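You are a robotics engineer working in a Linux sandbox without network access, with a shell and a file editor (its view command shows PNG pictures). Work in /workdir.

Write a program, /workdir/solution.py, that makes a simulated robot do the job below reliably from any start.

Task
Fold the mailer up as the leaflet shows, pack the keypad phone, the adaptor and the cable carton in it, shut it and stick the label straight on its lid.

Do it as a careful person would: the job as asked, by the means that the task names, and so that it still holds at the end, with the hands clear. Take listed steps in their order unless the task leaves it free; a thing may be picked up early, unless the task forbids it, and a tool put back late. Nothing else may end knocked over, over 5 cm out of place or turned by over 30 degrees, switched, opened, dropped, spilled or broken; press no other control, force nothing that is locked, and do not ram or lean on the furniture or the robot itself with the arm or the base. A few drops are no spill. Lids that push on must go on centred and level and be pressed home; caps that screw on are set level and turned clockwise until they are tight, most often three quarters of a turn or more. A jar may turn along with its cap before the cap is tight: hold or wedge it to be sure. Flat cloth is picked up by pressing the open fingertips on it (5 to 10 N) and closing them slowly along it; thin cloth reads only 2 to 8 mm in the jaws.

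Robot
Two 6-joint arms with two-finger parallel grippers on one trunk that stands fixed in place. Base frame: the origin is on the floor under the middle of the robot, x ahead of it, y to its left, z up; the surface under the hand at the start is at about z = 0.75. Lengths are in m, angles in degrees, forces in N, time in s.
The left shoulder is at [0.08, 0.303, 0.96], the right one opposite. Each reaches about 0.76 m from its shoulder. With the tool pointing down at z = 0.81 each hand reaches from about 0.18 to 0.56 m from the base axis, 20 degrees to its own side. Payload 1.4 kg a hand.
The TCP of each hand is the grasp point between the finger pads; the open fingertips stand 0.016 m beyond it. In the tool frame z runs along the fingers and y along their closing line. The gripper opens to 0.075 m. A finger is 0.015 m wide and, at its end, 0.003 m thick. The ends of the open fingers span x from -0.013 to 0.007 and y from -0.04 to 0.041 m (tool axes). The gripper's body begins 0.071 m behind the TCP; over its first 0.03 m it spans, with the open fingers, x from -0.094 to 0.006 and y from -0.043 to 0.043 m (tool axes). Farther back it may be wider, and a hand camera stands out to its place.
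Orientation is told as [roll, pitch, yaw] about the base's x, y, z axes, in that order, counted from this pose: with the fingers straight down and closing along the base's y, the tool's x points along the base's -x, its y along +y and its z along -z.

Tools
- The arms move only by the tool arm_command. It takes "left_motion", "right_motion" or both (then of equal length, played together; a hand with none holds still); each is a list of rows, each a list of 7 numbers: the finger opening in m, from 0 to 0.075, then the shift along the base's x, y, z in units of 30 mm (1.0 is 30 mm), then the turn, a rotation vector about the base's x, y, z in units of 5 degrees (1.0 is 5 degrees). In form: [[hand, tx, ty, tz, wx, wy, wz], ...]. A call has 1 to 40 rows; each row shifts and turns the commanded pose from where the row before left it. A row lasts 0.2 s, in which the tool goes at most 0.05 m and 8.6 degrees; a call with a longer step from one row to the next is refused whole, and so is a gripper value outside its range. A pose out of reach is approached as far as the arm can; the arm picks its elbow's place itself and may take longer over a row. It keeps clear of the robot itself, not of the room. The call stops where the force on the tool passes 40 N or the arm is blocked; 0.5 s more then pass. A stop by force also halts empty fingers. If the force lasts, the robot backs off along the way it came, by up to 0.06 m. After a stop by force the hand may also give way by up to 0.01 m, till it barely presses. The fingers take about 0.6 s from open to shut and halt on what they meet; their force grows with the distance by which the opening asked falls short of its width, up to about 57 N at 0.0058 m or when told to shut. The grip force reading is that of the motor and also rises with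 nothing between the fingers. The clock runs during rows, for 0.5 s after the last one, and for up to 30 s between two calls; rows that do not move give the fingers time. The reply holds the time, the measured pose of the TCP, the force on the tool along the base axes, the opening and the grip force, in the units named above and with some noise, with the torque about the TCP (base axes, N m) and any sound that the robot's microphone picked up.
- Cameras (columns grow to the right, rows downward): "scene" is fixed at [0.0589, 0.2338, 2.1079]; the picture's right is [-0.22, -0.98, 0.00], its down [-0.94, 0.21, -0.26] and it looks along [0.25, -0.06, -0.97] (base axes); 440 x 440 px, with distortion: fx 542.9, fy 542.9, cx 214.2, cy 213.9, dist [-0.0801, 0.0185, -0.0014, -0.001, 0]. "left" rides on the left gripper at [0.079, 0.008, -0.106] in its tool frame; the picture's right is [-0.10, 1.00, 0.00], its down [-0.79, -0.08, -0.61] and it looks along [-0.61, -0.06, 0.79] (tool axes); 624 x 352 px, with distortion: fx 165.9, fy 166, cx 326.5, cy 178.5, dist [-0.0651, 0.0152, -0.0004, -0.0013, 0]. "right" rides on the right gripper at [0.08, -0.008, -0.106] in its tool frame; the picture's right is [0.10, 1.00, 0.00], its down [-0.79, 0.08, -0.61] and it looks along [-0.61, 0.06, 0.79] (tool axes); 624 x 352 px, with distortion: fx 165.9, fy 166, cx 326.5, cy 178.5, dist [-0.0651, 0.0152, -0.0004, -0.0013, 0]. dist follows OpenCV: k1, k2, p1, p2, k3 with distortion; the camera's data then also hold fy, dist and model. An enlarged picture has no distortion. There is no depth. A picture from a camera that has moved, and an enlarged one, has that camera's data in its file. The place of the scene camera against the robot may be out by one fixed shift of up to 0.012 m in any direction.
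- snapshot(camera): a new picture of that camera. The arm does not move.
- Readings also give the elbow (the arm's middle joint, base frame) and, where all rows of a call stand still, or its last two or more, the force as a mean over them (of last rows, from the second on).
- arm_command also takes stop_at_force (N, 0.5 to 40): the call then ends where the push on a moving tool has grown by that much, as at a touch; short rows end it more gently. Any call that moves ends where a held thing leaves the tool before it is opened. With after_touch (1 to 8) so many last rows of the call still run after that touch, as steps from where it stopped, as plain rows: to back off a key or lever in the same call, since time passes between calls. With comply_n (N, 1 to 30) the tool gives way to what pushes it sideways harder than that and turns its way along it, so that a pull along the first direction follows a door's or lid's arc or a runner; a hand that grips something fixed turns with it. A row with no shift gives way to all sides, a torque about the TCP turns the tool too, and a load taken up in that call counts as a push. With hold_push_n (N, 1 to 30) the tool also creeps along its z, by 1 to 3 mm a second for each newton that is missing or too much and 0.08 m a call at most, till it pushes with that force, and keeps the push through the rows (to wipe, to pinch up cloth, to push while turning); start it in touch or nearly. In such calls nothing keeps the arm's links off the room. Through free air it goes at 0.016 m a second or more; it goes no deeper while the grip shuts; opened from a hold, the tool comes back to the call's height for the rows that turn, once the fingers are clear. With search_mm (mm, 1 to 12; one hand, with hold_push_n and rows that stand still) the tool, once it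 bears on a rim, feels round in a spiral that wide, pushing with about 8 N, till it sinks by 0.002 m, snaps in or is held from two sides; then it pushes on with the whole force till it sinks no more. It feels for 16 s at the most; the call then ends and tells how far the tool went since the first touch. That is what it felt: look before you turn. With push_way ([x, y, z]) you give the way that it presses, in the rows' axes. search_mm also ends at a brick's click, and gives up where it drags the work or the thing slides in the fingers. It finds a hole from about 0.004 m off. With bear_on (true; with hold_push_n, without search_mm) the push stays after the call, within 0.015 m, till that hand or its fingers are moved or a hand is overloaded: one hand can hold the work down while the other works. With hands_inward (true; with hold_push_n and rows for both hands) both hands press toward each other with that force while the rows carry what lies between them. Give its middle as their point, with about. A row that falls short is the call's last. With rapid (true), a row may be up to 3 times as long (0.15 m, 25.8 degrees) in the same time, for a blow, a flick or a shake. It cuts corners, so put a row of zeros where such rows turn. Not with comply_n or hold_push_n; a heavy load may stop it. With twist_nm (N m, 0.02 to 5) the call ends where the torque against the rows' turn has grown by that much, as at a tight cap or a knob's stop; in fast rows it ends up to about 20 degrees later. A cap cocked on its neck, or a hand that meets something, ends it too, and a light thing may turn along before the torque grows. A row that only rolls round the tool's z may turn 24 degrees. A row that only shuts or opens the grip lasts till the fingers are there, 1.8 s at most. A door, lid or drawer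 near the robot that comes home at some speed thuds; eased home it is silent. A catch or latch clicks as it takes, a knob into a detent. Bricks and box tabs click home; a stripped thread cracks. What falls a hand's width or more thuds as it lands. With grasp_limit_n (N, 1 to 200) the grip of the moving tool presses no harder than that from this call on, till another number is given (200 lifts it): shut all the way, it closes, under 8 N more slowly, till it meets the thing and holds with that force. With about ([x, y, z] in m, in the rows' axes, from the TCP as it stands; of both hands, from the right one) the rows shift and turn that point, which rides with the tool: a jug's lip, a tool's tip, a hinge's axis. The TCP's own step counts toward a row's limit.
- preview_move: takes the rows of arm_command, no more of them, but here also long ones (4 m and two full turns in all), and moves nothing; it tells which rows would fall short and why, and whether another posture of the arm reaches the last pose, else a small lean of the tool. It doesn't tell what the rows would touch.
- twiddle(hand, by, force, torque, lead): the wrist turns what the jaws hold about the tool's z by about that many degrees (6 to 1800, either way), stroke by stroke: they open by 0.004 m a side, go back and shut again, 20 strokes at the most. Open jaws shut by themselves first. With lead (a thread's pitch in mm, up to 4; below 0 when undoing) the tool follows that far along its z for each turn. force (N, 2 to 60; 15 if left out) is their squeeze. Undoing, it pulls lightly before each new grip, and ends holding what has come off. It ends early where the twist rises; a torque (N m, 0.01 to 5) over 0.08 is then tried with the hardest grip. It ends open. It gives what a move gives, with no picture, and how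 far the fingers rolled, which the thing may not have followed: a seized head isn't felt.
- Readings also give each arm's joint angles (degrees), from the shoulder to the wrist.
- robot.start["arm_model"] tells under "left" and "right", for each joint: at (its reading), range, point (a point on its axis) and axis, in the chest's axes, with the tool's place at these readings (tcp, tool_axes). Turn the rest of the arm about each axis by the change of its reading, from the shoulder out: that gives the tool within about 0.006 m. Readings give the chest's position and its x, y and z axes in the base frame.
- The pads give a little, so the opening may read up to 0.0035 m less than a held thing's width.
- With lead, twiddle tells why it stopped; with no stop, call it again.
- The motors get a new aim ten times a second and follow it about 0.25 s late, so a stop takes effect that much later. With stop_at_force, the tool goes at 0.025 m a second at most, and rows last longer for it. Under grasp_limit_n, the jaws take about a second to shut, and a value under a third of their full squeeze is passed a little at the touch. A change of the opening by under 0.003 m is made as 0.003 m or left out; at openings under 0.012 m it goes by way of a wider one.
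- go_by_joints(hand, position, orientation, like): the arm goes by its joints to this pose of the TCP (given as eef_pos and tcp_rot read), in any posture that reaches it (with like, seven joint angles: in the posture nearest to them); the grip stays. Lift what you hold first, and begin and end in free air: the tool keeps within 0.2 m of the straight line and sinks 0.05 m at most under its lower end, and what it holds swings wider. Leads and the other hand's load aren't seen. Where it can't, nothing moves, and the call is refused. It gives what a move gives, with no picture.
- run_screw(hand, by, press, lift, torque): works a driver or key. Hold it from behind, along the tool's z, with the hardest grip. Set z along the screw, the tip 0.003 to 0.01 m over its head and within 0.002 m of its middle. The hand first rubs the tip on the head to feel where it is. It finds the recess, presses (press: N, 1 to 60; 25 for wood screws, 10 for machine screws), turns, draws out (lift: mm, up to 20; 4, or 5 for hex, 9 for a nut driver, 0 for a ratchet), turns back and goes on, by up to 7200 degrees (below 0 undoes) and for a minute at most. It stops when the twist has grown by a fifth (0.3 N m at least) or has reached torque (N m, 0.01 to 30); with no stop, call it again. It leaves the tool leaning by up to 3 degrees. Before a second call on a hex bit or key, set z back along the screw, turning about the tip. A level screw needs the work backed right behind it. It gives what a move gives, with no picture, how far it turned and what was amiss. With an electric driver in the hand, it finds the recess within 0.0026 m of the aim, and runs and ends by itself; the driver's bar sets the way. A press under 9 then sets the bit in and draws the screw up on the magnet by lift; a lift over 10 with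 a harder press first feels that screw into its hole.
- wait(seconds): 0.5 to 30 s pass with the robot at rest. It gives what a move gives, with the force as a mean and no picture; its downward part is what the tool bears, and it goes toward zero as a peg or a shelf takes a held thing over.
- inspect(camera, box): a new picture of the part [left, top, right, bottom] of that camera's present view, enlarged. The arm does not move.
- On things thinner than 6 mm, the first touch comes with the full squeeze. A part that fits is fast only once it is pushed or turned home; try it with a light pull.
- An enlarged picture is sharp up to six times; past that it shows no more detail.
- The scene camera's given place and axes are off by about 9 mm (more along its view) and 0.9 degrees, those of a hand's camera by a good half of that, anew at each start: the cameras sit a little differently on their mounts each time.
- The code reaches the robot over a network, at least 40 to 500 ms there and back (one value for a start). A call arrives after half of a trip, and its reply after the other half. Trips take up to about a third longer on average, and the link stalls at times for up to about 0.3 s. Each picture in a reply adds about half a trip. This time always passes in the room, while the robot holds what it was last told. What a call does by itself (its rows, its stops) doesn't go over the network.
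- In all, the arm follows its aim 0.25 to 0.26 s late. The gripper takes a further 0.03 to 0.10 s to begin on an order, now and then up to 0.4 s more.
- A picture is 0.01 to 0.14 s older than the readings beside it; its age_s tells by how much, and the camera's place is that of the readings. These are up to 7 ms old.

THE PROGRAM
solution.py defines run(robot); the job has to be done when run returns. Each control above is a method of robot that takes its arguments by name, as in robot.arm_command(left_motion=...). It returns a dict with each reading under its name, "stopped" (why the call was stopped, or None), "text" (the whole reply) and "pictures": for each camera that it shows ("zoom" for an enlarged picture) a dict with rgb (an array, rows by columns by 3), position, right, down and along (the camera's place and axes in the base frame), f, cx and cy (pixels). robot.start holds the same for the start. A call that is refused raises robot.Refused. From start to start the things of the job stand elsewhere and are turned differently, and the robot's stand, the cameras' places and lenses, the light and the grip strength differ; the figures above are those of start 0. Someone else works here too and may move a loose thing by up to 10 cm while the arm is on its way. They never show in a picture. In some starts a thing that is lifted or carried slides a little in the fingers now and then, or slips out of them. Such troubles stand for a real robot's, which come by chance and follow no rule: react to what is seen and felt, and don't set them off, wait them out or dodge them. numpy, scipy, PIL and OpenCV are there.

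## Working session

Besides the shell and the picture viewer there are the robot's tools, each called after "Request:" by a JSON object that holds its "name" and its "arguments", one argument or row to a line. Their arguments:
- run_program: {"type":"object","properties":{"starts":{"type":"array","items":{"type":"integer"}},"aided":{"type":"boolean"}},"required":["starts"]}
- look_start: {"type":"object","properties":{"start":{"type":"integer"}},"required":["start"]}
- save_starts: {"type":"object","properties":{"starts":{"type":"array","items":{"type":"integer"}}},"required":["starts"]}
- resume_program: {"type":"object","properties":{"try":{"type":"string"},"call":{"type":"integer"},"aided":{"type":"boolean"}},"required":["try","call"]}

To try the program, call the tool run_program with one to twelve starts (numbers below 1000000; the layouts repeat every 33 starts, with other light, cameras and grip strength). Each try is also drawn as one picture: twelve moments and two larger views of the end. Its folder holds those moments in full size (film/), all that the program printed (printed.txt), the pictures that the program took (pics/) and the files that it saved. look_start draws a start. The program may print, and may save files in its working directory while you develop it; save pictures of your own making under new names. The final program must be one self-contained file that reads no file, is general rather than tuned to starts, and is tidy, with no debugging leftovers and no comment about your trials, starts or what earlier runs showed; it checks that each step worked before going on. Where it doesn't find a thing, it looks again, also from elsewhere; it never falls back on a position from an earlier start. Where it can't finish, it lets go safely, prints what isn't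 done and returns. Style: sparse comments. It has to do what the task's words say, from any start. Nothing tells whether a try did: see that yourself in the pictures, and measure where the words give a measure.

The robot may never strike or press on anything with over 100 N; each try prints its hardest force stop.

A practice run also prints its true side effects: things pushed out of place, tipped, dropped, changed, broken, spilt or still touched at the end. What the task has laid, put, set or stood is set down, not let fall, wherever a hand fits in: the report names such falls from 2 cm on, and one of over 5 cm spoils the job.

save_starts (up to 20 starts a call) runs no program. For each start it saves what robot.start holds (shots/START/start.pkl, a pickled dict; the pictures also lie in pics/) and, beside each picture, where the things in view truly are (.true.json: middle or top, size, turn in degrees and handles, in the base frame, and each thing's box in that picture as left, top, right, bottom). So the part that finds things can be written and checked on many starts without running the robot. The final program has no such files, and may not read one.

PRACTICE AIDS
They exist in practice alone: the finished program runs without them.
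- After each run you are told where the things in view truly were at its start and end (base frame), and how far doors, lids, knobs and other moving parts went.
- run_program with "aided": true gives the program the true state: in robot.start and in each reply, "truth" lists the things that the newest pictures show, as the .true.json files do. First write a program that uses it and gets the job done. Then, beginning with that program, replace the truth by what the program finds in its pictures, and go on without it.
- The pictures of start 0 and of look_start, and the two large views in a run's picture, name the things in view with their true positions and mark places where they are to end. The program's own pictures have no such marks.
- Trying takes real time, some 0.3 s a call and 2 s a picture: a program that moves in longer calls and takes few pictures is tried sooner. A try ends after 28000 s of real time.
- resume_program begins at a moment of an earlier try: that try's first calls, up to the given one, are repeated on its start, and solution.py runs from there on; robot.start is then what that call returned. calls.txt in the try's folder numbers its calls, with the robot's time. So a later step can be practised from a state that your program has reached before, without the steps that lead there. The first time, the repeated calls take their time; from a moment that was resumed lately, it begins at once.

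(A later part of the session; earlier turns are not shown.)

Request:
{"name": "run_program", "arguments": {
  "starts": [1011,1013,1014,1022,151,134,152,187,118,1020,1015,1016],
  "aided": true
}}

```text
start 1011: the program crashed; ended at 0 s after 0 calls; force stops 0; side effects: none; picture: runs/103_start1011/film.png
truly, at the start (base frame, m): mailer middle [0.406, -0.085, 0.751], turned -85.0 degrees; keypad phone middle [0.426, 0.214, 0.758], turned -145.0 degrees; mailer inside top [0.41, -0.084, 0.753], turned -85.0 degrees; adaptor middle [0.548, 0.128, 0.761], turned 93.0 degrees; cable carton middle [0.543, 0.213, 0.759], turned 162.0 degrees; label middle [0.473, -0.35, 0.825], turned -91.0 degrees; mailer front wall middle [0.321, -0.092, 0.751], turned to 0.0 degrees (shut 90.0, open 0.0); mailer right front ear middle [0.332, -0.208, 0.751], turned to -0.0 degrees (shut 90.0, open 0.0); mailer left front ear middle [0.312, 0.024, 0.751], turned to -0.0 degrees (shut 90.0, open 0.0); mailer right outer wall middle [0.417, -0.212, 0.751], turned to -0.0 degrees (shut 90.0, open 0.0); blue lead middle [0.353, 0.463, 0.752]; mailer right wall top middle [0.42, -0.246, 0.751], turned to 0.0 degrees (shut 90.0, open 0.0); mailer left outer wall middle [0.395, 0.042, 0.751], turned to -0.0 degrees (shut 90.0, open 0.0); mailer back wall middle [0.491, -0.077, 0.751], turned to -0.0 degrees (shut 90.0, open 0.0); mailer right inner wall middle [0.423, -0.281, 0.751], turned to 0.0 degrees (shut 90.0, open 0.0); mailer right back ear middle [0.5, -0.193, 0.751], turned to 0.0 degrees (shut 90.0, open 0.0)
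truly, at the end (base frame, m): mailer middle [0.406, -0.085, 0.751], turned -85.0 degrees; keypad phone middle [0.426, 0.214, 0.758], turned -145.0 degrees; mailer inside top [0.41, -0.084, 0.753], turned -85.0 degrees; adaptor middle [0.548, 0.128, 0.761], turned 93.0 degrees; cable carton middle [0.543, 0.213, 0.759], turned 162.0 degrees; label middle [0.473, -0.35, 0.825], turned -91.0 degrees; mailer front wall middle [0.321, -0.092, 0.751], turned to 0.0 degrees (shut 90.0, open 0.0); mailer right front ear middle [0.332, -0.208, 0.751], turned to -0.0 degrees (shut 90.0, open 0.0); mailer left front ear middle [0.312, 0.024, 0.751], turned to -0.0 degrees (shut 90.0, open 0.0); mailer right outer wall middle [0.417, -0.212, 0.751], turned to -0.0 degrees (shut 90.0, open 0.0); blue lead middle [0.353, 0.463, 0.752]; mailer right wall top middle [0.42, -0.246, 0.751], turned to 0.0 degrees (shut 90.0, open 0.0); mailer left outer wall middle [0.395, 0.042, 0.751], turned to -0.0 degrees (shut 90.0, open 0.0); mailer back wall middle [0.491, -0.077, 0.751], turned to -0.0 degrees (shut 90.0, open 0.0); mailer right inner wall middle [0.423, -0.281, 0.751], turned to 0.0 degrees (shut 90.0, open 0.0); mailer right back ear middle [0.5, -0.193, 0.751], turned to 0.0 degrees (shut 90.0, open 0.0)
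truly, parts that move: mailer front wall turns from 90 (shut) to 0 (open) degrees: 0 at the start, 0 to 0 on the way, 0 at the end; mailer right front ear turns from 90 (shut) to 0 (open) degrees: -0 at the start, -0 to -0 on the way, -0 at the end; mailer left front ear turns from 90 (shut) to 0 (open) degrees: -0 at the start, -0 to -0 on the way, -0 at the end; mailer right outer wall turns from 90 (shut) to 0 (open) degrees: -0 at the start, -0 to -0 on the way, -0 at the end; mailer right wall top turns from 90 (shut) to 0 (open) degrees: 0 at the start, 0 to 0 on the way, 0 at the end; mailer left outer wall turns from 90 (shut) to 0 (open) degrees: -0 at the start, -0 to -0 on the way, -0 at the end; mailer back wall turns from 90 (shut) to 0 (open) degrees: -0 at the start, -0 to -0 on the way, -0 at the end; mailer right inner wall turns from 90 (shut) to 0 (open) degrees: 0 at the start, 0 to 0 on the way, 0 at the end
Traceback (most recent call last):
  File "solution.py", line 2851, in run
    steps(robot,last='fold_right_side'); return
    ~~~~~^^^^^^^^^^^^^^^^^^^^^^^^^^^^^^
  File "solution.py", line 2769, in steps
    j = begin(robot)
  File "solution.py", line 2612, in begin
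    SPY = Spy(robot)
  File "solution.py", line 2565, in __init__
    s.r = robot; s.start = robot.start; s.Refused = robot.Refused; s.n = 0; s.parts = {}; s.seen = []; s.note(robot.start)
                                                                                                       ~~~~~~^^^^^^^^^^^^^
  File "solution.py", line 2791, in note
    if s.clock>LIMIT[0] and LIMIT[0]>0:
       ^^^^^^^^^^^^^^^^
TypeError: '>' not supported between instances of 'function' and 'int'

start 1013: the program crashed; ended at 0 s after 0 calls; force stops 0; side effects: none; picture: runs/103_start1013/film.png
truly, at the start (base frame, m): mailer middle [0.336, -0.052, 0.751], turned -92.0 degrees; keypad phone middle [0.297, 0.299, 0.758], turned 175.0 degrees; mailer inside top [0.34, -0.052, 0.753], turned -92.0 degrees; adaptor middle [0.487, 0.351, 0.761], turned -39.0 degrees; cable carton middle [0.589, 0.182, 0.759], turned 52.0 degrees; label middle [0.433, -0.259, 0.825], turned -102.0 degrees; mailer right outer wall middle [0.333, -0.18, 0.751], turned to -0.0 degrees (shut 90.0, open 0.0); mailer right front ear middle [0.249, -0.166, 0.751], turned to -0.0 degrees (shut 90.0, open 0.0); mailer front wall middle [0.251, -0.05, 0.751], turned to -0.0 degrees (shut 90.0, open 0.0); mailer right wall top middle [0.332, -0.215, 0.751], turned to 0.0 degrees (shut 90.0, open 0.0); mailer right back ear middle [0.417, -0.171, 0.751], turned to 0.0 degrees (shut 90.0, open 0.0); mailer back wall middle [0.422, -0.055, 0.751], turned to -0.0 degrees (shut 90.0, open 0.0); mailer right inner wall middle [0.331, -0.249, 0.751], turned to 0.0 degrees (shut 90.0, open 0.0); mailer left inner wall middle [0.342, 0.144, 0.751], turned to 0.0 degrees (shut 90.0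, open 0.0); mailer left wall top middle [0.341, 0.11, 0.751], turned to 0.0 degrees (shut 90.0, open 0.0); mailer left outer wall middle [0.34, 0.075, 0.751], turned to -0.0 degrees (shut 90.0, open 0.0)
truly, at the end (base frame, m): mailer middle [0.336, -0.052, 0.751], turned -92.0 degrees; keypad phone middle [0.297, 0.299, 0.758], turned 175.0 degrees; mailer inside top [0.34, -0.052, 0.753], turned -92.0 degrees; adaptor middle [0.487, 0.351, 0.761], turned -39.0 degrees; cable carton middle [0.589, 0.182, 0.759], turned 52.0 degrees; label middle [0.433, -0.259, 0.825], turned -102.0 degrees; mailer right outer wall middle [0.333, -0.18, 0.751], turned to -0.0 degrees (shut 90.0, open 0.0); mailer right front ear middle [0.249, -0.166, 0.751], turned to -0.0 degrees (shut 90.0, open 0.0); mailer front wall middle [0.251, -0.05, 0.751], turned to -0.0 degrees (shut 90.0, open 0.0); mailer right wall top middle [0.332, -0.215, 0.751], turned to 0.0 degrees (shut 90.0, open 0.0); mailer right back ear middle [0.417, -0.171, 0.751], turned to 0.0 degrees (shut 90.0, open 0.0); mailer back wall middle [0.422, -0.055, 0.751], turned to -0.0 degrees (shut 90.0, open 0.0); mailer right inner wall middle [0.331, -0.249, 0.751], turned to 0.0 degrees (shut 90.0, open 0.0); mailer left inner wall middle [0.342, 0.144, 0.751], turned to 0.0 degrees (shut 90.0, open 0.0); mailer left wall top middle [0.341, 0.11, 0.751], turned to 0.0 degrees (shut 90.0, open 0.0); mailer left outer wall middle [0.34, 0.075, 0.751], turned to -0.0 degrees (shut 90.0, open 0.0)
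truly, parts that move: mailer right outer wall turns from 90 (shut) to 0 (open) degrees: -0 at the start, -0 to -0 on the way, -0 at the end; mailer right front ear turns from 90 (shut) to 0 (open) degrees: -0 at the start, -0 to -0 on the way, -0 at the end; mailer front wall turns from 90 (shut) to 0 (open) degrees: -0 at the start, -0 to -0 on the way, -0 at the end; mailer right wall top turns from 90 (shut) to 0 (open) degrees: 0 at the start, 0 to 0 on the way, 0 at the end; mailer right back ear turns from 90 (shut) to 0 (open) degrees: 0 at the start, 0 to 0 on the way, 0 at the end; mailer back wall turns from 90 (shut) to 0 (open) degrees: -0 at the start, -0 to -0 on the way, -0 at the end; mailer right inner wall turns from 90 (shut) to 0 (open) degrees: 0 at the start, 0 to 0 on the way, 0 at the end; mailer left inner wall turns from 90 (shut) to 0 (open) degrees: 0 at the start, 0 to 0 on the way, 0 at the end
Traceback (most recent call last):
  File "solution.py", line 2851, in run
    steps(robot,last='fold_right_side'); return
    ~~~~~^^^^^^^^^^^^^^^^^^^^^^^^^^^^^^
  File "solution.py", line 2769, in steps
    j = begin(robot)
  File "solution.py", line 2612, in begin
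    SPY = Spy(robot)
  File "solution.py", line 2565, in __init__
    s.r = robot; s.start = robot.start; s.Refused = robot.Refused; s.n = 0; s.parts = {}; s.seen = []; s.note(robot.start)
                                                                                                       ~~~~~~^^^^^^^^^^^^^
  File "solution.py", line 2791, in note
    if s.clock>LIMIT[0] and LIMIT[0]>0:
       ^^^^^^^^^^^^^^^^
TypeError: '>' not supported between instances of 'function' and 'int'

start 1014: the program crashed; ended at 0 s after 0 calls; force stops 0; side effects: none; picture: runs/103_start1014/film.png
truly, at the start (base frame, m): mailer middle [0.38, 0.088, 0.751], turned -101.0 degrees; keypad phone middle [0.56, 0.334, 0.758], turned 96.0 degrees; mailer inside top [0.384, 0.087, 0.753], turned -101.0 degrees; adaptor middle [0.666, 0.331, 0.761], turned 162.0 degrees; cable carton middle [0.405, 0.424, 0.759], turned 166.0 degrees; label middle [0.447, -0.204, 0.825], turned -86.0 degrees; mailer right front ear middle [0.276, -0.011, 0.751], turned to -0.0 degrees (shut 90.0, open 0.0); mailer left front ear middle [0.319, 0.218, 0.751], turned to -0.0 degrees (shut 90.0, open 0.0); mailer right outer wall middle [0.357, -0.037, 0.751], turned to -0.0 degrees (shut 90.0, open 0.0); mailer right wall top middle [0.351, -0.072, 0.751], turned to 0.0 degrees (shut 90.0, open 0.0); mailer right inner wall middle [0.344, -0.105, 0.751], turned to 0.0 degrees (shut 90.0, open 0.0); mailer left wall top middle [0.41, 0.248, 0.751], turned to 0.0 degrees (shut 90.0, open 0.0); mailer left outer wall middle [0.404, 0.213, 0.751], turned to -0.0 degrees (shut 90.0, open 0.0); mailer left inner wall middle [0.416, 0.281, 0.751], turned to 0.0 degrees (shut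 90.0, open 0.0); mailer front wall middle [0.297, 0.104, 0.751], turned to -0.0 degrees (shut 90.0, open 0.0); mailer right back ear middle [0.442, -0.042, 0.751], turned to 0.0 degrees (shut 90.0, open 0.0)
truly, at the end (base frame, m): mailer middle [0.38, 0.088, 0.751], turned -101.0 degrees; keypad phone middle [0.56, 0.334, 0.758], turned 96.0 degrees; mailer inside top [0.384, 0.087, 0.753], turned -101.0 degrees; adaptor middle [0.666, 0.331, 0.761], turned 162.0 degrees; cable carton middle [0.405, 0.424, 0.759], turned 166.0 degrees; label middle [0.447, -0.204, 0.825], turned -86.0 degrees; mailer right front ear middle [0.276, -0.011, 0.751], turned to -0.0 degrees (shut 90.0, open 0.0); mailer left front ear middle [0.319, 0.218, 0.751], turned to -0.0 degrees (shut 90.0, open 0.0); mailer right outer wall middle [0.357, -0.037, 0.751], turned to -0.0 degrees (shut 90.0, open 0.0); mailer right wall top middle [0.351, -0.072, 0.751], turned to 0.0 degrees (shut 90.0, open 0.0); mailer right inner wall middle [0.344, -0.105, 0.751], turned to 0.0 degrees (shut 90.0, open 0.0); mailer left wall top middle [0.41, 0.248, 0.751], turned to 0.0 degrees (shut 90.0, open 0.0); mailer left outer wall middle [0.404, 0.213, 0.751], turned to -0.0 degrees (shut 90.0, open 0.0); mailer left inner wall middle [0.416, 0.281, 0.751], turned to 0.0 degrees (shut 90.0, open 0.0); mailer front wall middle [0.297, 0.104, 0.751], turned to -0.0 degrees (shut 90.0, open 0.0); mailer right back ear middle [0.442, -0.042, 0.751], turned to 0.0 degrees (shut 90.0, open 0.0)
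truly, parts that move: mailer right front ear turns from 90 (shut) to 0 (open) degrees: -0 at the start, -0 to -0 on the way, -0 at the end; mailer left front ear turns from 90 (shut) to 0 (open) degrees: -0 at the start, -0 to -0 on the way, -0 at the end; mailer right outer wall turns from 90 (shut) to 0 (open) degrees: -0 at the start, -0 to -0 on the way, -0 at the end; mailer right wall top turns from 90 (shut) to 0 (open) degrees: 0 at the start, 0 to 0 on the way, 0 at the end; mailer right inner wall turns from 90 (shut) to 0 (open) degrees: 0 at the start, 0 to 0 on the way, 0 at the end; mailer left wall top turns from 90 (shut) to 0 (open) degrees: 0 at the start, 0 to 0 on the way, 0 at the end; mailer left outer wall turns from 90 (shut) to 0 (open) degrees: -0 at the start, -0 to -0 on the way, -0 at the end; mailer left inner wall turns from 90 (shut) to 0 (open) degrees: 0 at the start, 0 to 0 on the way, 0 at the end
Traceback (most recent call last):
  File "solution.py", line 2851, in run
    steps(robot,last='fold_right_side'); return
    ~~~~~^^^^^^^^^^^^^^^^^^^^^^^^^^^^^^
  File "solution.py", line 2769, in steps
    j = begin(robot)
  File "solution.py", line 2612, in begin
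    SPY = Spy(robot)
  File "solution.py", line 2565, in __init__
    s.r = robot; s.start = robot.start; s.Refused = robot.Refused; s.n = 0; s.parts = {}; s.seen = []; s.note(robot.start)
                                                                                                       ~~~~~~^^^^^^^^^^^^^
  File "solution.py", line 2791, in note
    if s.clock>LIMIT[0] and LIMIT[0]>0:
       ^^^^^^^^^^^^^^^^
TypeError: '>' not supported between instances of 'function' and 'int'

start 1022: the program crashed; ended at 0 s after 0 calls; force stops 0; side effects: none; picture: runs/103_start1022/film.png
truly, at the start (base frame, m): mailer middle [0.434, 0.085, 0.751], turned -79.0 degrees; keypad phone middle [0.374, 0.376, 0.758], turned 110.0 degrees; mailer inside top [0.438, 0.086, 0.753], turned -79.0 degrees; adaptor middle [0.508, 0.472, 0.761], turned -110.0 degrees; cable carton middle [0.573, 0.357, 0.759], turned 13.0 degrees; label middle [0.558, -0.219, 0.825], turned -51.0 degrees; green lead middle [0.403, 0.551, 0.752]; blue lead middle [0.403, 0.663, 0.752]; mailer right inner wall middle [0.472, -0.108, 0.751], turned to 0.0 degrees (shut 90.0, open 0.0); label feeder middle [0.598, -0.187, 0.787], turned -51.0 degrees; green plug middle [0.512, 0.527, 0.756], turned -90.0 degrees; green plug middle [0.512, 0.575, 0.756], turned -90.0 degrees; mailer right front ear middle [0.374, -0.045, 0.751], turned to -0.0 degrees (shut 90.0, open 0.0); mailer right wall top middle [0.466, -0.074, 0.751], turned to 0.0 degrees (shut 90.0, open 0.0); mailer left inner wall middle [0.396, 0.278, 0.751], turned to 0.0 degrees (shut 90.0, open 0.0); blue plug middle [0.511, 0.639, 0.755], turned -90.0 degrees
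truly, at the end (base frame, m): mailer middle [0.434, 0.085, 0.751], turned -79.0 degrees; keypad phone middle [0.374, 0.376, 0.758], turned 110.0 degrees; mailer inside top [0.438, 0.086, 0.753], turned -79.0 degrees; adaptor middle [0.508, 0.472, 0.761], turned -110.0 degrees; cable carton middle [0.573, 0.357, 0.759], turned 13.0 degrees; label middle [0.558, -0.219, 0.825], turned -51.0 degrees; green lead middle [0.403, 0.551, 0.752]; blue lead middle [0.403, 0.663, 0.752]; mailer right inner wall middle [0.472, -0.108, 0.751], turned to 0.0 degrees (shut 90.0, open 0.0); label feeder middle [0.598, -0.187, 0.787], turned -51.0 degrees; green plug middle [0.512, 0.527, 0.756], turned -90.0 degrees; green plug middle [0.512, 0.575, 0.756], turned -90.0 degrees; mailer right front ear middle [0.374, -0.045, 0.751], turned to -0.0 degrees (shut 90.0, open 0.0); mailer right wall top middle [0.466, -0.074, 0.751], turned to 0.0 degrees (shut 90.0, open 0.0); mailer left inner wall middle [0.396, 0.278, 0.751], turned to 0.0 degrees (shut 90.0, open 0.0); blue plug middle [0.511, 0.639, 0.755], turned -90.0 degrees
truly, parts that move: mailer right inner wall turns from 90 (shut) to 0 (open) degrees: 0 at the start, 0 to 0 on the way, 0 at the end; mailer right front ear turns from 90 (shut) to 0 (open) degrees: -0 at the start, -0 to -0 on the way, -0 at the end; mailer right wall top turns from 90 (shut) to 0 (open) degrees: 0 at the start, 0 to 0 on the way, 0 at the end; mailer left inner wall turns from 90 (shut) to 0 (open) degrees: 0 at the start, 0 to 0 on the way, 0 at the end
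Traceback (most recent call last):
  File "solution.py", line 2851, in run
    steps(robot,last='fold_right_side'); return
    ~~~~~^^^^^^^^^^^^^^^^^^^^^^^^^^^^^^
  File "solution.py", line 2769, in steps
    j = begin(robot)
  File "solution.py", line 2612, in begin
    SPY = Spy(robot)
  File "solution.py", line 2565, in __init__
    s.r = robot; s.start = robot.start; s.Refused = robot.Refused; s.n = 0; s.parts = {}; s.seen = []; s.note(robot.start)
                                                                                                       ~~~~~~^^^^^^^^^^^^^
  File "solution.py", line 2791, in note
    if s.clock>LIMIT[0] and LIMIT[0]>0:
       ^^^^^^^^^^^^^^^^
TypeError: '>' not supported between instances of 'function' and 'int'

start 151: the program crashed; ended at 0 s after 0 calls; force stops 0; side effects: none; picture: runs/103_start151/film.png
truly, at the start (base frame, m): mailer middle [0.472, -0.176, 0.751], turned -10.0 degrees; keypad phone middle [0.287, 0.127, 0.758], turned -12.0 degrees; mailer inside top [0.473, -0.172, 0.753], turned -10.0 degrees; adaptor middle [0.593, 0.194, 0.761], turned 18.0 degrees; cable carton middle [0.402, 0.261, 0.759], turned 30.0 degrees; label middle [0.479, -0.389, 0.825], turned -95.0 degrees; mailer left lid wing middle [0.396, 0.01, 0.751], turned to 0.0 degrees (shut 90.0, open 0.0); mailer left back ear middle [0.373, -0.073, 0.751], turned to 0.0 degrees (shut 90.0, open 0.0); mailer tuck flap middle [0.517, 0.07, 0.751], turned to -0.0 degrees (shut 90.0, open 0.0); mailer lid middle [0.502, -0.009, 0.751], turned to -0.0 degrees (shut 90.0, open 0.0); mailer left inner wall middle [0.278, -0.141, 0.751], turned to 0.0 degrees (shut 90.0, open 0.0); mailer left wall top middle [0.312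, -0.147, 0.751], turned to 0.0 degrees (shut 90.0, open 0.0); mailer left outer wall middle [0.346, -0.153, 0.751], turned to -0.0 degrees (shut 90.0, open 0.0); mailer back wall middle [0.487, -0.092, 0.751], turned to -0.0 degrees (shut 90.0, open 0.0); mailer left front ear middle [0.343, -0.238, 0.751], turned to -0.0 degrees (shut 90.0, open 0.0); green lead middle [0.353, 0.351, 0.752]
truly, at the end (base frame, m): mailer middle [0.472, -0.176, 0.751], turned -10.0 degrees; keypad phone middle [0.287, 0.127, 0.758], turned -12.0 degrees; mailer inside top [0.473, -0.172, 0.753], turned -10.0 degrees; adaptor middle [0.593, 0.194, 0.761], turned 18.0 degrees; cable carton middle [0.402, 0.261, 0.759], turned 30.0 degrees; label middle [0.479, -0.389, 0.825], turned -95.0 degrees; mailer left lid wing middle [0.396, 0.01, 0.751], turned to 0.0 degrees (shut 90.0, open 0.0); mailer left back ear middle [0.373, -0.073, 0.751], turned to 0.0 degrees (shut 90.0, open 0.0); mailer tuck flap middle [0.517, 0.07, 0.751], turned to -0.0 degrees (shut 90.0, open 0.0); mailer lid middle [0.502, -0.009, 0.751], turned to -0.0 degrees (shut 90.0, open 0.0); mailer left inner wall middle [0.278, -0.141, 0.751], turned to 0.0 degrees (shut 90.0, open 0.0); mailer left wall top middle [0.312, -0.147, 0.751], turned to 0.0 degrees (shut 90.0, open 0.0); mailer left outer wall middle [0.346, -0.153, 0.751], turned to -0.0 degrees (shut 90.0, open 0.0); mailer back wall middle [0.487, -0.092, 0.751], turned to -0.0 degrees (shut 90.0, open 0.0); mailer left front ear middle [0.343, -0.238, 0.751], turned to -0.0 degrees (shut 90.0, open 0.0); green lead middle [0.353, 0.351, 0.752]
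truly, parts that move: mailer left lid wing turns from 90 (shut) to 0 (open) degrees: 0 at the start, 0 to 0 on the way, 0 at the end; mailer left back ear turns from 90 (shut) to 0 (open) degrees: 0 at the start, 0 to 0 on the way, 0 at the end; mailer tuck flap turns from 90 (shut) to 0 (open) degrees: -0 at the start, -0 to -0 on the way, -0 at the end; mailer lid turns from 90 (shut) to 0 (open) degrees: -0 at the start, -0 to -0 on the way, -0 at the end; mailer left inner wall turns from 90 (shut) to 0 (open) degrees: 0 at the start, 0 to 0 on the way, 0 at the end; mailer left wall top turns from 90 (shut) to 0 (open) degrees: 0 at the start, 0 to 0 on the way, 0 at the end; mailer left outer wall turns from 90 (shut) to 0 (open) degrees: -0 at the start, -0 to -0 on the way, -0 at the end; mailer back wall turns from 90 (shut) to 0 (open) degrees: -0 at the start, -0 to -0 on the way, -0 at the end
Traceback (most recent call last):
  File "solution.py", line 2863, in run
    j=steps(robot,last='fold_left_ears')
  File "solution.py", line 2769, in steps
    j = begin(robot)
  File "solution.py", line 2612, in begin
    SPY = Spy(robot)
  File "solution.py", line 2565, in __init__
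    s.r = robot; s.start = robot.start; s.Refused = robot.Refused; s.n = 0; s.parts = {}; s.seen = []; s.note(robot.start)
                                                                                                       ~~~~~~^^^^^^^^^^^^^
  File "solution.py", line 2791, in note
    if s.clock>LIMIT[0] and LIMIT[0]>0:
       ^^^^^^^^^^^^^^^^
TypeError: '>' not supported between instances of 'function' and 'int'

start 134: the program crashed; ended at 0 s after 0 calls; force stops 0; side effects: none; picture: runs/103_start134/film.png
truly, at the start (base frame, m): mailer middle [0.483, -0.068, 0.751], turned 148.0 degrees; keypad phone middle [0.381, 0.135, 0.758], turned 111.0 degrees; mailer inside top [0.481, -0.072, 0.753], turned 148.0 degrees; adaptor middle [0.494, 0.232, 0.761], turned 131.0 degrees; cable carton middle [0.721, 0.096, 0.759], turned -59.0 degrees; label middle [0.469, -0.414, 0.825], turned -79.0 degrees; mailer lid middle [0.392, -0.212, 0.751], turned to -0.0 degrees (shut 90.0, open 0.0); mailer right lid wing middle [0.301, -0.154, 0.751], turned to 0.0 degrees (shut 90.0, open 0.0); mailer tuck flap middle [0.35, -0.279, 0.751], turned to -0.0 degrees (shut 90.0, open 0.0); mailer back wall middle [0.437, -0.141, 0.751], turned to -0.0 degrees (shut 90.0, open 0.0); mailer right back ear middle [0.34, -0.077, 0.751], turned to 0.0 degrees (shut 90.0, open 0.0); mailer right inner wall middle [0.316, 0.037, 0.751], turned to 0.0 degrees (shut 90.0, open 0.0); mailer left lid wing middle [0.483, -0.269, 0.751], turned to 0.0 degrees (shut 90.0, open 0.0); mailer right wall top middle [0.345, 0.018, 0.751], turned to 0.0 degrees (shut 90.0, open 0.0); mailer right front ear middle [0.429, 0.065, 0.751], turned to -0.0 degrees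 (shut 90.0, open 0.0); mailer right outer wall middle [0.375, 0.0, 0.751], turned to -0.0 degrees (shut 90.0, open 0.0)
truly, at the end (base frame, m): mailer middle [0.483, -0.068, 0.751], turned 148.0 degrees; keypad phone middle [0.381, 0.135, 0.758], turned 111.0 degrees; mailer inside top [0.481, -0.072, 0.753], turned 148.0 degrees; adaptor middle [0.494, 0.232, 0.761], turned 131.0 degrees; cable carton middle [0.721, 0.096, 0.759], turned -59.0 degrees; label middle [0.469, -0.414, 0.825], turned -79.0 degrees; mailer lid middle [0.392, -0.212, 0.751], turned to -0.0 degrees (shut 90.0, open 0.0); mailer right lid wing middle [0.301, -0.154, 0.751], turned to 0.0 degrees (shut 90.0, open 0.0); mailer tuck flap middle [0.35, -0.279, 0.751], turned to -0.0 degrees (shut 90.0, open 0.0); mailer back wall middle [0.437, -0.141, 0.751], turned to -0.0 degrees (shut 90.0, open 0.0); mailer right back ear middle [0.34, -0.077, 0.751], turned to 0.0 degrees (shut 90.0, open 0.0); mailer right inner wall middle [0.316, 0.037, 0.751], turned to 0.0 degrees (shut 90.0, open 0.0); mailer left lid wing middle [0.483, -0.269, 0.751], turned to 0.0 degrees (shut 90.0, open 0.0); mailer right wall top middle [0.345, 0.018, 0.751], turned to 0.0 degrees (shut 90.0, open 0.0); mailer right front ear middle [0.429, 0.065, 0.751], turned to -0.0 degrees (shut 90.0, open 0.0); mailer right outer wall middle [0.375, 0.0, 0.751], turned to -0.0 degrees (shut 90.0, open 0.0)
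truly, parts that move: mailer lid turns from 90 (shut) to 0 (open) degrees: -0 at the start, -0 to -0 on the way, -0 at the end; mailer right lid wing turns from 90 (shut) to 0 (open) degrees: 0 at the start, 0 to 0 on the way, 0 at the end; mailer tuck flap turns from 90 (shut) to 0 (open) degrees: -0 at the start, -0 to -0 on the way, -0 at the end; mailer back wall turns from 90 (shut) to 0 (open) degrees: -0 at the start, -0 to -0 on the way, -0 at the end; mailer right back ear turns from 90 (shut) to 0 (open) degrees: 0 at the start, 0 to 0 on the way, 0 at the end; mailer right inner wall turns from 90 (shut) to 0 (open) degrees: 0 at the start, 0 to 0 on the way, 0 at the end; mailer left lid wing turns from 90 (shut) to 0 (open) degrees: 0 at the start, 0 to 0 on the way, 0 at the end; mailer right wall top turns from 90 (shut) to 0 (open) degrees: 0 at the start, 0 to 0 on the way, 0 at the end
Traceback (most recent call last):
  File "solution.py", line 2863, in run
    j=steps(robot,last='fold_left_ears')
  File "solution.py", line 2769, in steps
    j = begin(robot)
  File "solution.py", line 2612, in begin
    SPY = Spy(robot)
  File "solution.py", line 2565, in __init__
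    s.r = robot; s.start = robot.start; s.Refused = robot.Refused; s.n = 0; s.parts = {}; s.seen = []; s.note(robot.start)
                                                                                                       ~~~~~~^^^^^^^^^^^^^
  File "solution.py", line 2791, in note
    if s.clock>LIMIT[0] and LIMIT[0]>0:
       ^^^^^^^^^^^^^^^^
TypeError: '>' not supported between instances of 'function' and 'int'

start 152: the program crashed; ended at 0 s after 0 calls; force stops 0; side effects: none; picture: runs/103_start152/film.png
truly, at the start (base frame, m): mailer middle [0.461, 0.042, 0.751], turned -98.0 degrees; keypad phone middle [0.453, 0.373, 0.758], turned -63.0 degrees; mailer inside top [0.465, 0.041, 0.753], turned -98.0 degrees; adaptor middle [0.601, 0.234, 0.761], turned -79.0 degrees; cable carton middle [0.655, 0.341, 0.759], turned -84.0 degrees; label middle [0.602, -0.214, 0.825], turned -70.0 degrees; mailer right front ear middle [0.362, -0.062, 0.751], turned to -0.0 degrees (shut 90.0, open 0.0); mailer front wall middle [0.377, 0.053, 0.751], turned to 0.0 degrees (shut 90.0, open 0.0); mailer right outer wall middle [0.444, -0.085, 0.751], turned to -0.0 degrees (shut 90.0, open 0.0); mailer right wall top middle [0.439, -0.119, 0.751], turned to 0.0 degrees (shut 90.0, open 0.0); mailer right inner wall middle [0.435, -0.153, 0.751], turned to 0.0 degrees (shut 90.0, open 0.0); green lead middle [0.453, 0.501, 0.752]; blue lead middle [0.453, 0.613, 0.752]; mailer left front ear middle [0.393, 0.168, 0.751], turned to -0.0 degrees (shut 90.0, open 0.0); mailer right back ear middle [0.529, -0.085, 0.751], turned to 0.0 degrees (shut 90.0, open 0.0); mailer back wall middle [0.546, 0.03, 0.751], turned to -0.0 degrees (shut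 90.0, open 0.0)
truly, at the end (base frame, m): mailer middle [0.461, 0.042, 0.751], turned -98.0 degrees; keypad phone middle [0.453, 0.373, 0.758], turned -63.0 degrees; mailer inside top [0.465, 0.041, 0.753], turned -98.0 degrees; adaptor middle [0.601, 0.234, 0.761], turned -79.0 degrees; cable carton middle [0.655, 0.341, 0.759], turned -84.0 degrees; label middle [0.602, -0.214, 0.825], turned -70.0 degrees; mailer right front ear middle [0.362, -0.062, 0.751], turned to -0.0 degrees (shut 90.0, open 0.0); mailer front wall middle [0.377, 0.053, 0.751], turned to 0.0 degrees (shut 90.0, open 0.0); mailer right outer wall middle [0.444, -0.085, 0.751], turned to -0.0 degrees (shut 90.0, open 0.0); mailer right wall top middle [0.439, -0.119, 0.751], turned to 0.0 degrees (shut 90.0, open 0.0); mailer right inner wall middle [0.435, -0.153, 0.751], turned to 0.0 degrees (shut 90.0, open 0.0); green lead middle [0.453, 0.501, 0.752]; blue lead middle [0.453, 0.613, 0.752]; mailer left front ear middle [0.393, 0.168, 0.751], turned to -0.0 degrees (shut 90.0, open 0.0); mailer right back ear middle [0.529, -0.085, 0.751], turned to 0.0 degrees (shut 90.0, open 0.0); mailer back wall middle [0.546, 0.03, 0.751], turned to -0.0 degrees (shut 90.0, open 0.0)
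truly, parts that move: mailer right front ear turns from 90 (shut) to 0 (open) degrees: -0 at the start, -0 to -0 on the way, -0 at the end; mailer front wall turns from 90 (shut) to 0 (open) degrees: 0 at the start, 0 to 0 on the way, 0 at the end; mailer right outer wall turns from 90 (shut) to 0 (open) degrees: -0 at the start, -0 to -0 on the way, -0 at the end; mailer right wall top turns from 90 (shut) to 0 (open) degrees: 0 at the start, 0 to 0 on the way, 0 at the end; mailer right inner wall turns from 90 (shut) to 0 (open) degrees: 0 at the start, 0 to 0 on the way, 0 at the end; mailer left front ear turns from 90 (shut) to 0 (open) degrees: -0 at the start, -0 to -0 on the way, -0 at the end; mailer right back ear turns from 90 (shut) to 0 (open) degrees: 0 at the start, 0 to 0 on the way, 0 at the end; mailer back wall turns from 90 (shut) to 0 (open) degrees: -0 at the start, -0 to -0 on the way, -0 at the end
Traceback (most recent call last):
  File "solution.py", line 2863, in run
    j=steps(robot,last='fold_left_ears')
  File "solution.py", line 2769, in steps
    j = begin(robot)
  File "solution.py", line 2612, in begin
    SPY = Spy(robot)
  File "solution.py", line 2565, in __init__
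    s.r = robot; s.start = robot.start; s.Refused = robot.Refused; s.n = 0; s.parts = {}; s.seen = []; s.note(robot.start)
                                                                                                       ~~~~~~^^^^^^^^^^^^^
  File "solution.py", line 2791, in note
    if s.clock>LIMIT[0] and LIMIT[0]>0:
       ^^^^^^^^^^^^^^^^
TypeError: '>' not supported between instances of 'function' and 'int'

start 187: the program crashed; ended at 0 s after 0 calls; force stops 0; side effects: none; picture: runs/103_start187/film.png
truly, at the start (base frame, m): mailer middle [0.383, -0.005, 0.751], turned -96.0 degrees; keypad phone middle [0.407, 0.303, 0.758], turned 165.0 degrees; mailer inside top [0.387, -0.005, 0.753], turned -96.0 degrees; adaptor middle [0.557, 0.204, 0.761], turned -84.0 degrees; cable carton middle [0.68, 0.129, 0.759], turned 166.0 degrees; label middle [0.544, -0.313, 0.825], turned -106.0 degrees; mailer left inner wall middle [0.405, 0.191, 0.751], turned to 0.0 degrees (shut 90.0, open 0.0); mailer left wall top middle [0.401, 0.157, 0.751], turned to 0.0 degrees (shut 90.0, open 0.0); mailer left front ear middle [0.313, 0.12, 0.751], turned to -0.0 degrees (shut 90.0, open 0.0); mailer left outer wall middle [0.398, 0.122, 0.751], turned to -0.0 degrees (shut 90.0, open 0.0); mailer right front ear middle [0.287, -0.111, 0.751], turned to -0.0 degrees (shut 90.0, open 0.0); mailer left back ear middle [0.48, 0.101, 0.751], turned to 0.0 degrees (shut 90.0, open 0.0); mailer right outer wall middle [0.369, -0.132, 0.751], turned to -0.0 degrees (shut 90.0, open 0.0); mailer front wall middle [0.299, 0.005, 0.751], turned to -0.0 degrees (shut 90.0, open 0.0); mailer right wall top middle [0.365, -0.166, 0.751], turned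 to 0.0 degrees (shut 90.0, open 0.0); green lead middle [0.403, 0.401, 0.752]
truly, at the end (base frame, m): mailer middle [0.383, -0.005, 0.751], turned -96.0 degrees; keypad phone middle [0.407, 0.303, 0.758], turned 165.0 degrees; mailer inside top [0.387, -0.005, 0.753], turned -96.0 degrees; adaptor middle [0.557, 0.204, 0.761], turned -84.0 degrees; cable carton middle [0.68, 0.129, 0.759], turned 166.0 degrees; label middle [0.544, -0.313, 0.825], turned -106.0 degrees; mailer left inner wall middle [0.405, 0.191, 0.751], turned to 0.0 degrees (shut 90.0, open 0.0); mailer left wall top middle [0.401, 0.157, 0.751], turned to 0.0 degrees (shut 90.0, open 0.0); mailer left front ear middle [0.313, 0.12, 0.751], turned to -0.0 degrees (shut 90.0, open 0.0); mailer left outer wall middle [0.398, 0.122, 0.751], turned to -0.0 degrees (shut 90.0, open 0.0); mailer right front ear middle [0.287, -0.111, 0.751], turned to -0.0 degrees (shut 90.0, open 0.0); mailer left back ear middle [0.48, 0.101, 0.751], turned to 0.0 degrees (shut 90.0, open 0.0); mailer right outer wall middle [0.369, -0.132, 0.751], turned to -0.0 degrees (shut 90.0, open 0.0); mailer front wall middle [0.299, 0.005, 0.751], turned to -0.0 degrees (shut 90.0, open 0.0); mailer right wall top middle [0.365, -0.166, 0.751], turned to 0.0 degrees (shut 90.0, open 0.0); green lead middle [0.403, 0.401, 0.752]
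truly, parts that move: mailer left inner wall turns from 90 (shut) to 0 (open) degrees: 0 at the start, 0 to 0 on the way, 0 at the end; mailer left wall top turns from 90 (shut) to 0 (open) degrees: 0 at the start, 0 to 0 on the way, 0 at the end; mailer left front ear turns from 90 (shut) to 0 (open) degrees: -0 at the start, -0 to -0 on the way, -0 at the end; mailer left outer wall turns from 90 (shut) to 0 (open) degrees: -0 at the start, -0 to -0 on the way, -0 at the end; mailer right front ear turns from 90 (shut) to 0 (open) degrees: -0 at the start, -0 to -0 on the way, -0 at the end; mailer left back ear turns from 90 (shut) to 0 (open) degrees: 0 at the start, 0 to 0 on the way, 0 at the end; mailer right outer wall turns from 90 (shut) to 0 (open) degrees: -0 at the start, -0 to -0 on the way, -0 at the end; mailer front wall turns from 90 (shut) to 0 (open) degrees: -0 at the start, -0 to -0 on the way, -0 at the end
Traceback (most recent call last):
  File "solution.py", line 2863, in run
    j=steps(robot,last='fold_left_ears')
  File "solution.py", line 2769, in steps
    j = begin(robot)
  File "solution.py", line 2612, in begin
    SPY = Spy(robot)
  File "solution.py", line 2565, in __init__
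    s.r = robot; s.start = robot.start; s.Refused = robot.Refused; s.n = 0; s.parts = {}; s.seen = []; s.note(robot.start)
                                                                                                       ~~~~~~^^^^^^^^^^^^^
  File "solution.py", line 2791, in note
    if s.clock>LIMIT[0] and LIMIT[0]>0:
       ^^^^^^^^^^^^^^^^
TypeError: '>' not supported between instances of 'function' and 'int'

start 118: the program crashed; ended at 0 s after 0 calls; force stops 0; side effects: none; picture: runs/103_start118/film.png
truly, at the start (base frame, m): mailer middle [0.472, -0.176, 0.751], turned -10.0 degrees; keypad phone middle [0.287, 0.127, 0.758], turned -12.0 degrees; mailer inside top [0.473, -0.172, 0.753], turned -10.0 degrees; adaptor middle [0.593, 0.194, 0.761], turned 18.0 degrees; cable carton middle [0.402, 0.261, 0.759], turned 30.0 degrees; label middle [0.479, -0.389, 0.825], turned -95.0 degrees; mailer left front ear middle [0.343, -0.238, 0.751], turned to -0.0 degrees (shut 90.0, open 0.0); mailer left outer wall middle [0.346, -0.153, 0.751], turned to -0.0 degrees (shut 90.0, open 0.0); mailer left wall top middle [0.312, -0.147, 0.751], turned to 0.0 degrees (shut 90.0, open 0.0); mailer left inner wall middle [0.278, -0.141, 0.751], turned to 0.0 degrees (shut 90.0, open 0.0); mailer left lid wing middle [0.396, 0.01, 0.751], turned to 0.0 degrees (shut 90.0, open 0.0); mailer front wall middle [0.457, -0.26, 0.751], turned to 0.0 degrees (shut 90.0, open 0.0); mailer left back ear middle [0.373, -0.073, 0.751], turned to 0.0 degrees (shut 90.0, open 0.0); mailer back wall middle [0.487, -0.092, 0.751], turned to -0.0 degrees (shut 90.0, open 0.0); mailer tuck flap middle [0.517, 0.07, 0.751], turned to -0.0 degrees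 (shut 90.0, open 0.0); mailer lid middle [0.502, -0.009, 0.751], turned to -0.0 degrees (shut 90.0, open 0.0)
truly, at the end (base frame, m): mailer middle [0.472, -0.176, 0.751], turned -10.0 degrees; keypad phone middle [0.287, 0.127, 0.758], turned -12.0 degrees; mailer inside top [0.473, -0.172, 0.753], turned -10.0 degrees; adaptor middle [0.593, 0.194, 0.761], turned 18.0 degrees; cable carton middle [0.402, 0.261, 0.759], turned 30.0 degrees; label middle [0.479, -0.389, 0.825], turned -95.0 degrees; mailer left front ear middle [0.343, -0.238, 0.751], turned to -0.0 degrees (shut 90.0, open 0.0); mailer left outer wall middle [0.346, -0.153, 0.751], turned to -0.0 degrees (shut 90.0, open 0.0); mailer left wall top middle [0.312, -0.147, 0.751], turned to 0.0 degrees (shut 90.0, open 0.0); mailer left inner wall middle [0.278, -0.141, 0.751], turned to 0.0 degrees (shut 90.0, open 0.0); mailer left lid wing middle [0.396, 0.01, 0.751], turned to 0.0 degrees (shut 90.0, open 0.0); mailer front wall middle [0.457, -0.26, 0.751], turned to 0.0 degrees (shut 90.0, open 0.0); mailer left back ear middle [0.373, -0.073, 0.751], turned to 0.0 degrees (shut 90.0, open 0.0); mailer back wall middle [0.487, -0.092, 0.751], turned to -0.0 degrees (shut 90.0, open 0.0); mailer tuck flap middle [0.517, 0.07, 0.751], turned to -0.0 degrees (shut 90.0, open 0.0); mailer lid middle [0.502, -0.009, 0.751], turned to -0.0 degrees (shut 90.0, open 0.0)
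truly, parts that move: mailer left front ear turns from 90 (shut) to 0 (open) degrees: -0 at the start, -0 to -0 on the way, -0 at the end; mailer left outer wall turns from 90 (shut) to 0 (open) degrees: -0 at the start, -0 to -0 on the way, -0 at the end; mailer left wall top turns from 90 (shut) to 0 (open) degrees: 0 at the start, 0 to 0 on the way, 0 at the end; mailer left inner wall turns from 90 (shut) to 0 (open) degrees: 0 at the start, 0 to 0 on the way, 0 at the end; mailer left lid wing turns from 90 (shut) to 0 (open) degrees: 0 at the start, 0 to 0 on the way, 0 at the end; mailer front wall turns from 90 (shut) to 0 (open) degrees: 0 at the start, 0 to 0 on the way, 0 at the end; mailer left back ear turns from 90 (shut) to 0 (open) degrees: 0 at the start, 0 to 0 on the way, 0 at the end; mailer back wall turns from 90 (shut) to 0 (open) degrees: -0 at the start, -0 to -0 on the way, -0 at the end
Traceback (most recent call last):
  File "solution.py", line 2863, in run
    j=steps(robot,last='fold_left_ears')
  File "solution.py", line 2769, in steps
    j = begin(robot)
  File "solution.py", line 2612, in begin
    SPY = Spy(robot)
  File "solution.py", line 2565, in __init__
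    s.r = robot; s.start = robot.start; s.Refused = robot.Refused; s.n = 0; s.parts = {}; s.seen = []; s.note(robot.start)
                                                                                                       ~~~~~~^^^^^^^^^^^^^
  File "solution.py", line 2791, in note
    if s.clock>LIMIT[0] and LIMIT[0]>0:
       ^^^^^^^^^^^^^^^^
TypeError: '>' not supported between instances of 'function' and 'int'

start 1020: the program crashed; ended at 0 s after 0 calls; force stops 0; side effects: none; picture: runs/103_start1020/film.png
truly, at the start (base frame, m): mailer middle [0.39, 0.009, 0.751], turned -102.0 degrees; keypad phone middle [0.403, 0.298, 0.758], turned 41.0 degrees; mailer inside top [0.394, 0.009, 0.753], turned -102.0 degrees; adaptor middle [0.518, 0.315, 0.761], turned -96.0 degrees; cable carton middle [0.575, 0.164, 0.759], turned -20.0 degrees; label middle [0.522, -0.275, 0.825], turned -112.0 degrees; mailer left front ear middle [0.333, 0.141, 0.751], turned to -0.0 degrees (shut 90.0, open 0.0); mailer left inner wall middle [0.432, 0.201, 0.751], turned to 0.0 degrees (shut 90.0, open 0.0); mailer left wall top middle [0.425, 0.168, 0.751], turned to 0.0 degrees (shut 90.0, open 0.0); mailer right front ear middle [0.284, -0.086, 0.751], turned to -0.0 degrees (shut 90.0, open 0.0); mailer left outer wall middle [0.418, 0.134, 0.751], turned to -0.0 degrees (shut 90.0, open 0.0); mailer right outer wall middle [0.363, -0.115, 0.751], turned to -0.0 degrees (shut 90.0, open 0.0); green lead middle [0.403, 0.401, 0.752]; mailer right wall top middle [0.356, -0.149, 0.751], turned to 0.0 degrees (shut 90.0, open 0.0); mailer front wall middle [0.307, 0.028, 0.751], turned to -0.0 degrees (shut 90.0, open 0.0); mailer right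 inner wall middle [0.349, -0.183, 0.751], turned to 0.0 degrees (shut 90.0, open 0.0)
truly, at the end (base frame, m): mailer middle [0.39, 0.009, 0.751], turned -102.0 degrees; keypad phone middle [0.403, 0.298, 0.758], turned 41.0 degrees; mailer inside top [0.394, 0.009, 0.753], turned -102.0 degrees; adaptor middle [0.518, 0.315, 0.761], turned -96.0 degrees; cable carton middle [0.575, 0.164, 0.759], turned -20.0 degrees; label middle [0.522, -0.275, 0.825], turned -112.0 degrees; mailer left front ear middle [0.333, 0.141, 0.751], turned to -0.0 degrees (shut 90.0, open 0.0); mailer left inner wall middle [0.432, 0.201, 0.751], turned to 0.0 degrees (shut 90.0, open 0.0); mailer left wall top middle [0.425, 0.168, 0.751], turned to 0.0 degrees (shut 90.0, open 0.0); mailer right front ear middle [0.284, -0.086, 0.751], turned to -0.0 degrees (shut 90.0, open 0.0); mailer left outer wall middle [0.418, 0.134, 0.751], turned to -0.0 degrees (shut 90.0, open 0.0); mailer right outer wall middle [0.363, -0.115, 0.751], turned to -0.0 degrees (shut 90.0, open 0.0); green lead middle [0.403, 0.401, 0.752]; mailer right wall top middle [0.356, -0.149, 0.751], turned to 0.0 degrees (shut 90.0, open 0.0); mailer front wall middle [0.307, 0.028, 0.751], turned to -0.0 degrees (shut 90.0, open 0.0); mailer right inner wall middle [0.349, -0.183, 0.751], turned to 0.0 degrees (shut 90.0, open 0.0)
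truly, parts that move: mailer left front ear turns from 90 (shut) to 0 (open) degrees: -0 at the start, -0 to -0 on the way, -0 at the end; mailer left inner wall turns from 90 (shut) to 0 (open) degrees: 0 at the start, 0 to 0 on the way, 0 at the end; mailer left wall top turns from 90 (shut) to 0 (open) degrees: 0 at the start, 0 to 0 on the way, 0 at the end; mailer right front ear turns from 90 (shut) to 0 (open) degrees: -0 at the start, -0 to -0 on the way, -0 at the end; mailer left outer wall turns from 90 (shut) to 0 (open) degrees: -0 at the start, -0 to -0 on the way, -0 at the end; mailer right outer wall turns from 90 (shut) to 0 (open) degrees: -0 at the start, -0 to -0 on the way, -0 at the end; mailer right wall top turns from 90 (shut) to 0 (open) degrees: 0 at the start, 0 to 0 on the way, 0 at the end; mailer front wall turns from 90 (shut) to 0 (open) degrees: -0 at the start, -0 to -0 on the way, -0 at the end
Traceback (most recent call last):
  File "solution.py", line 2862, in run
    steps(robot,last='fold_right_side'); return
    ~~~~~^^^^^^^^^^^^^^^^^^^^^^^^^^^^^^
  File "solution.py", line 2769, in steps
    j = begin(robot)
  File "solution.py", line 2612, in begin
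    SPY = Spy(robot)
  File "solution.py", line 2565, in __init__
    s.r = robot; s.start = robot.start; s.Refused = robot.Refused; s.n = 0; s.parts = {}; s.seen = []; s.note(robot.start)
                                                                                                       ~~~~~~^^^^^^^^^^^^^
  File "solution.py", line 2791, in note
    if s.clock>LIMIT[0] and LIMIT[0]>0:
       ^^^^^^^^^^^^^^^^
TypeError: '>' not supported between instances of 'function' and 'int'

start 1015: the program crashed; ended at 0 s after 0 calls; force stops 0; side effects: none; picture: runs/103_start1015/film.png
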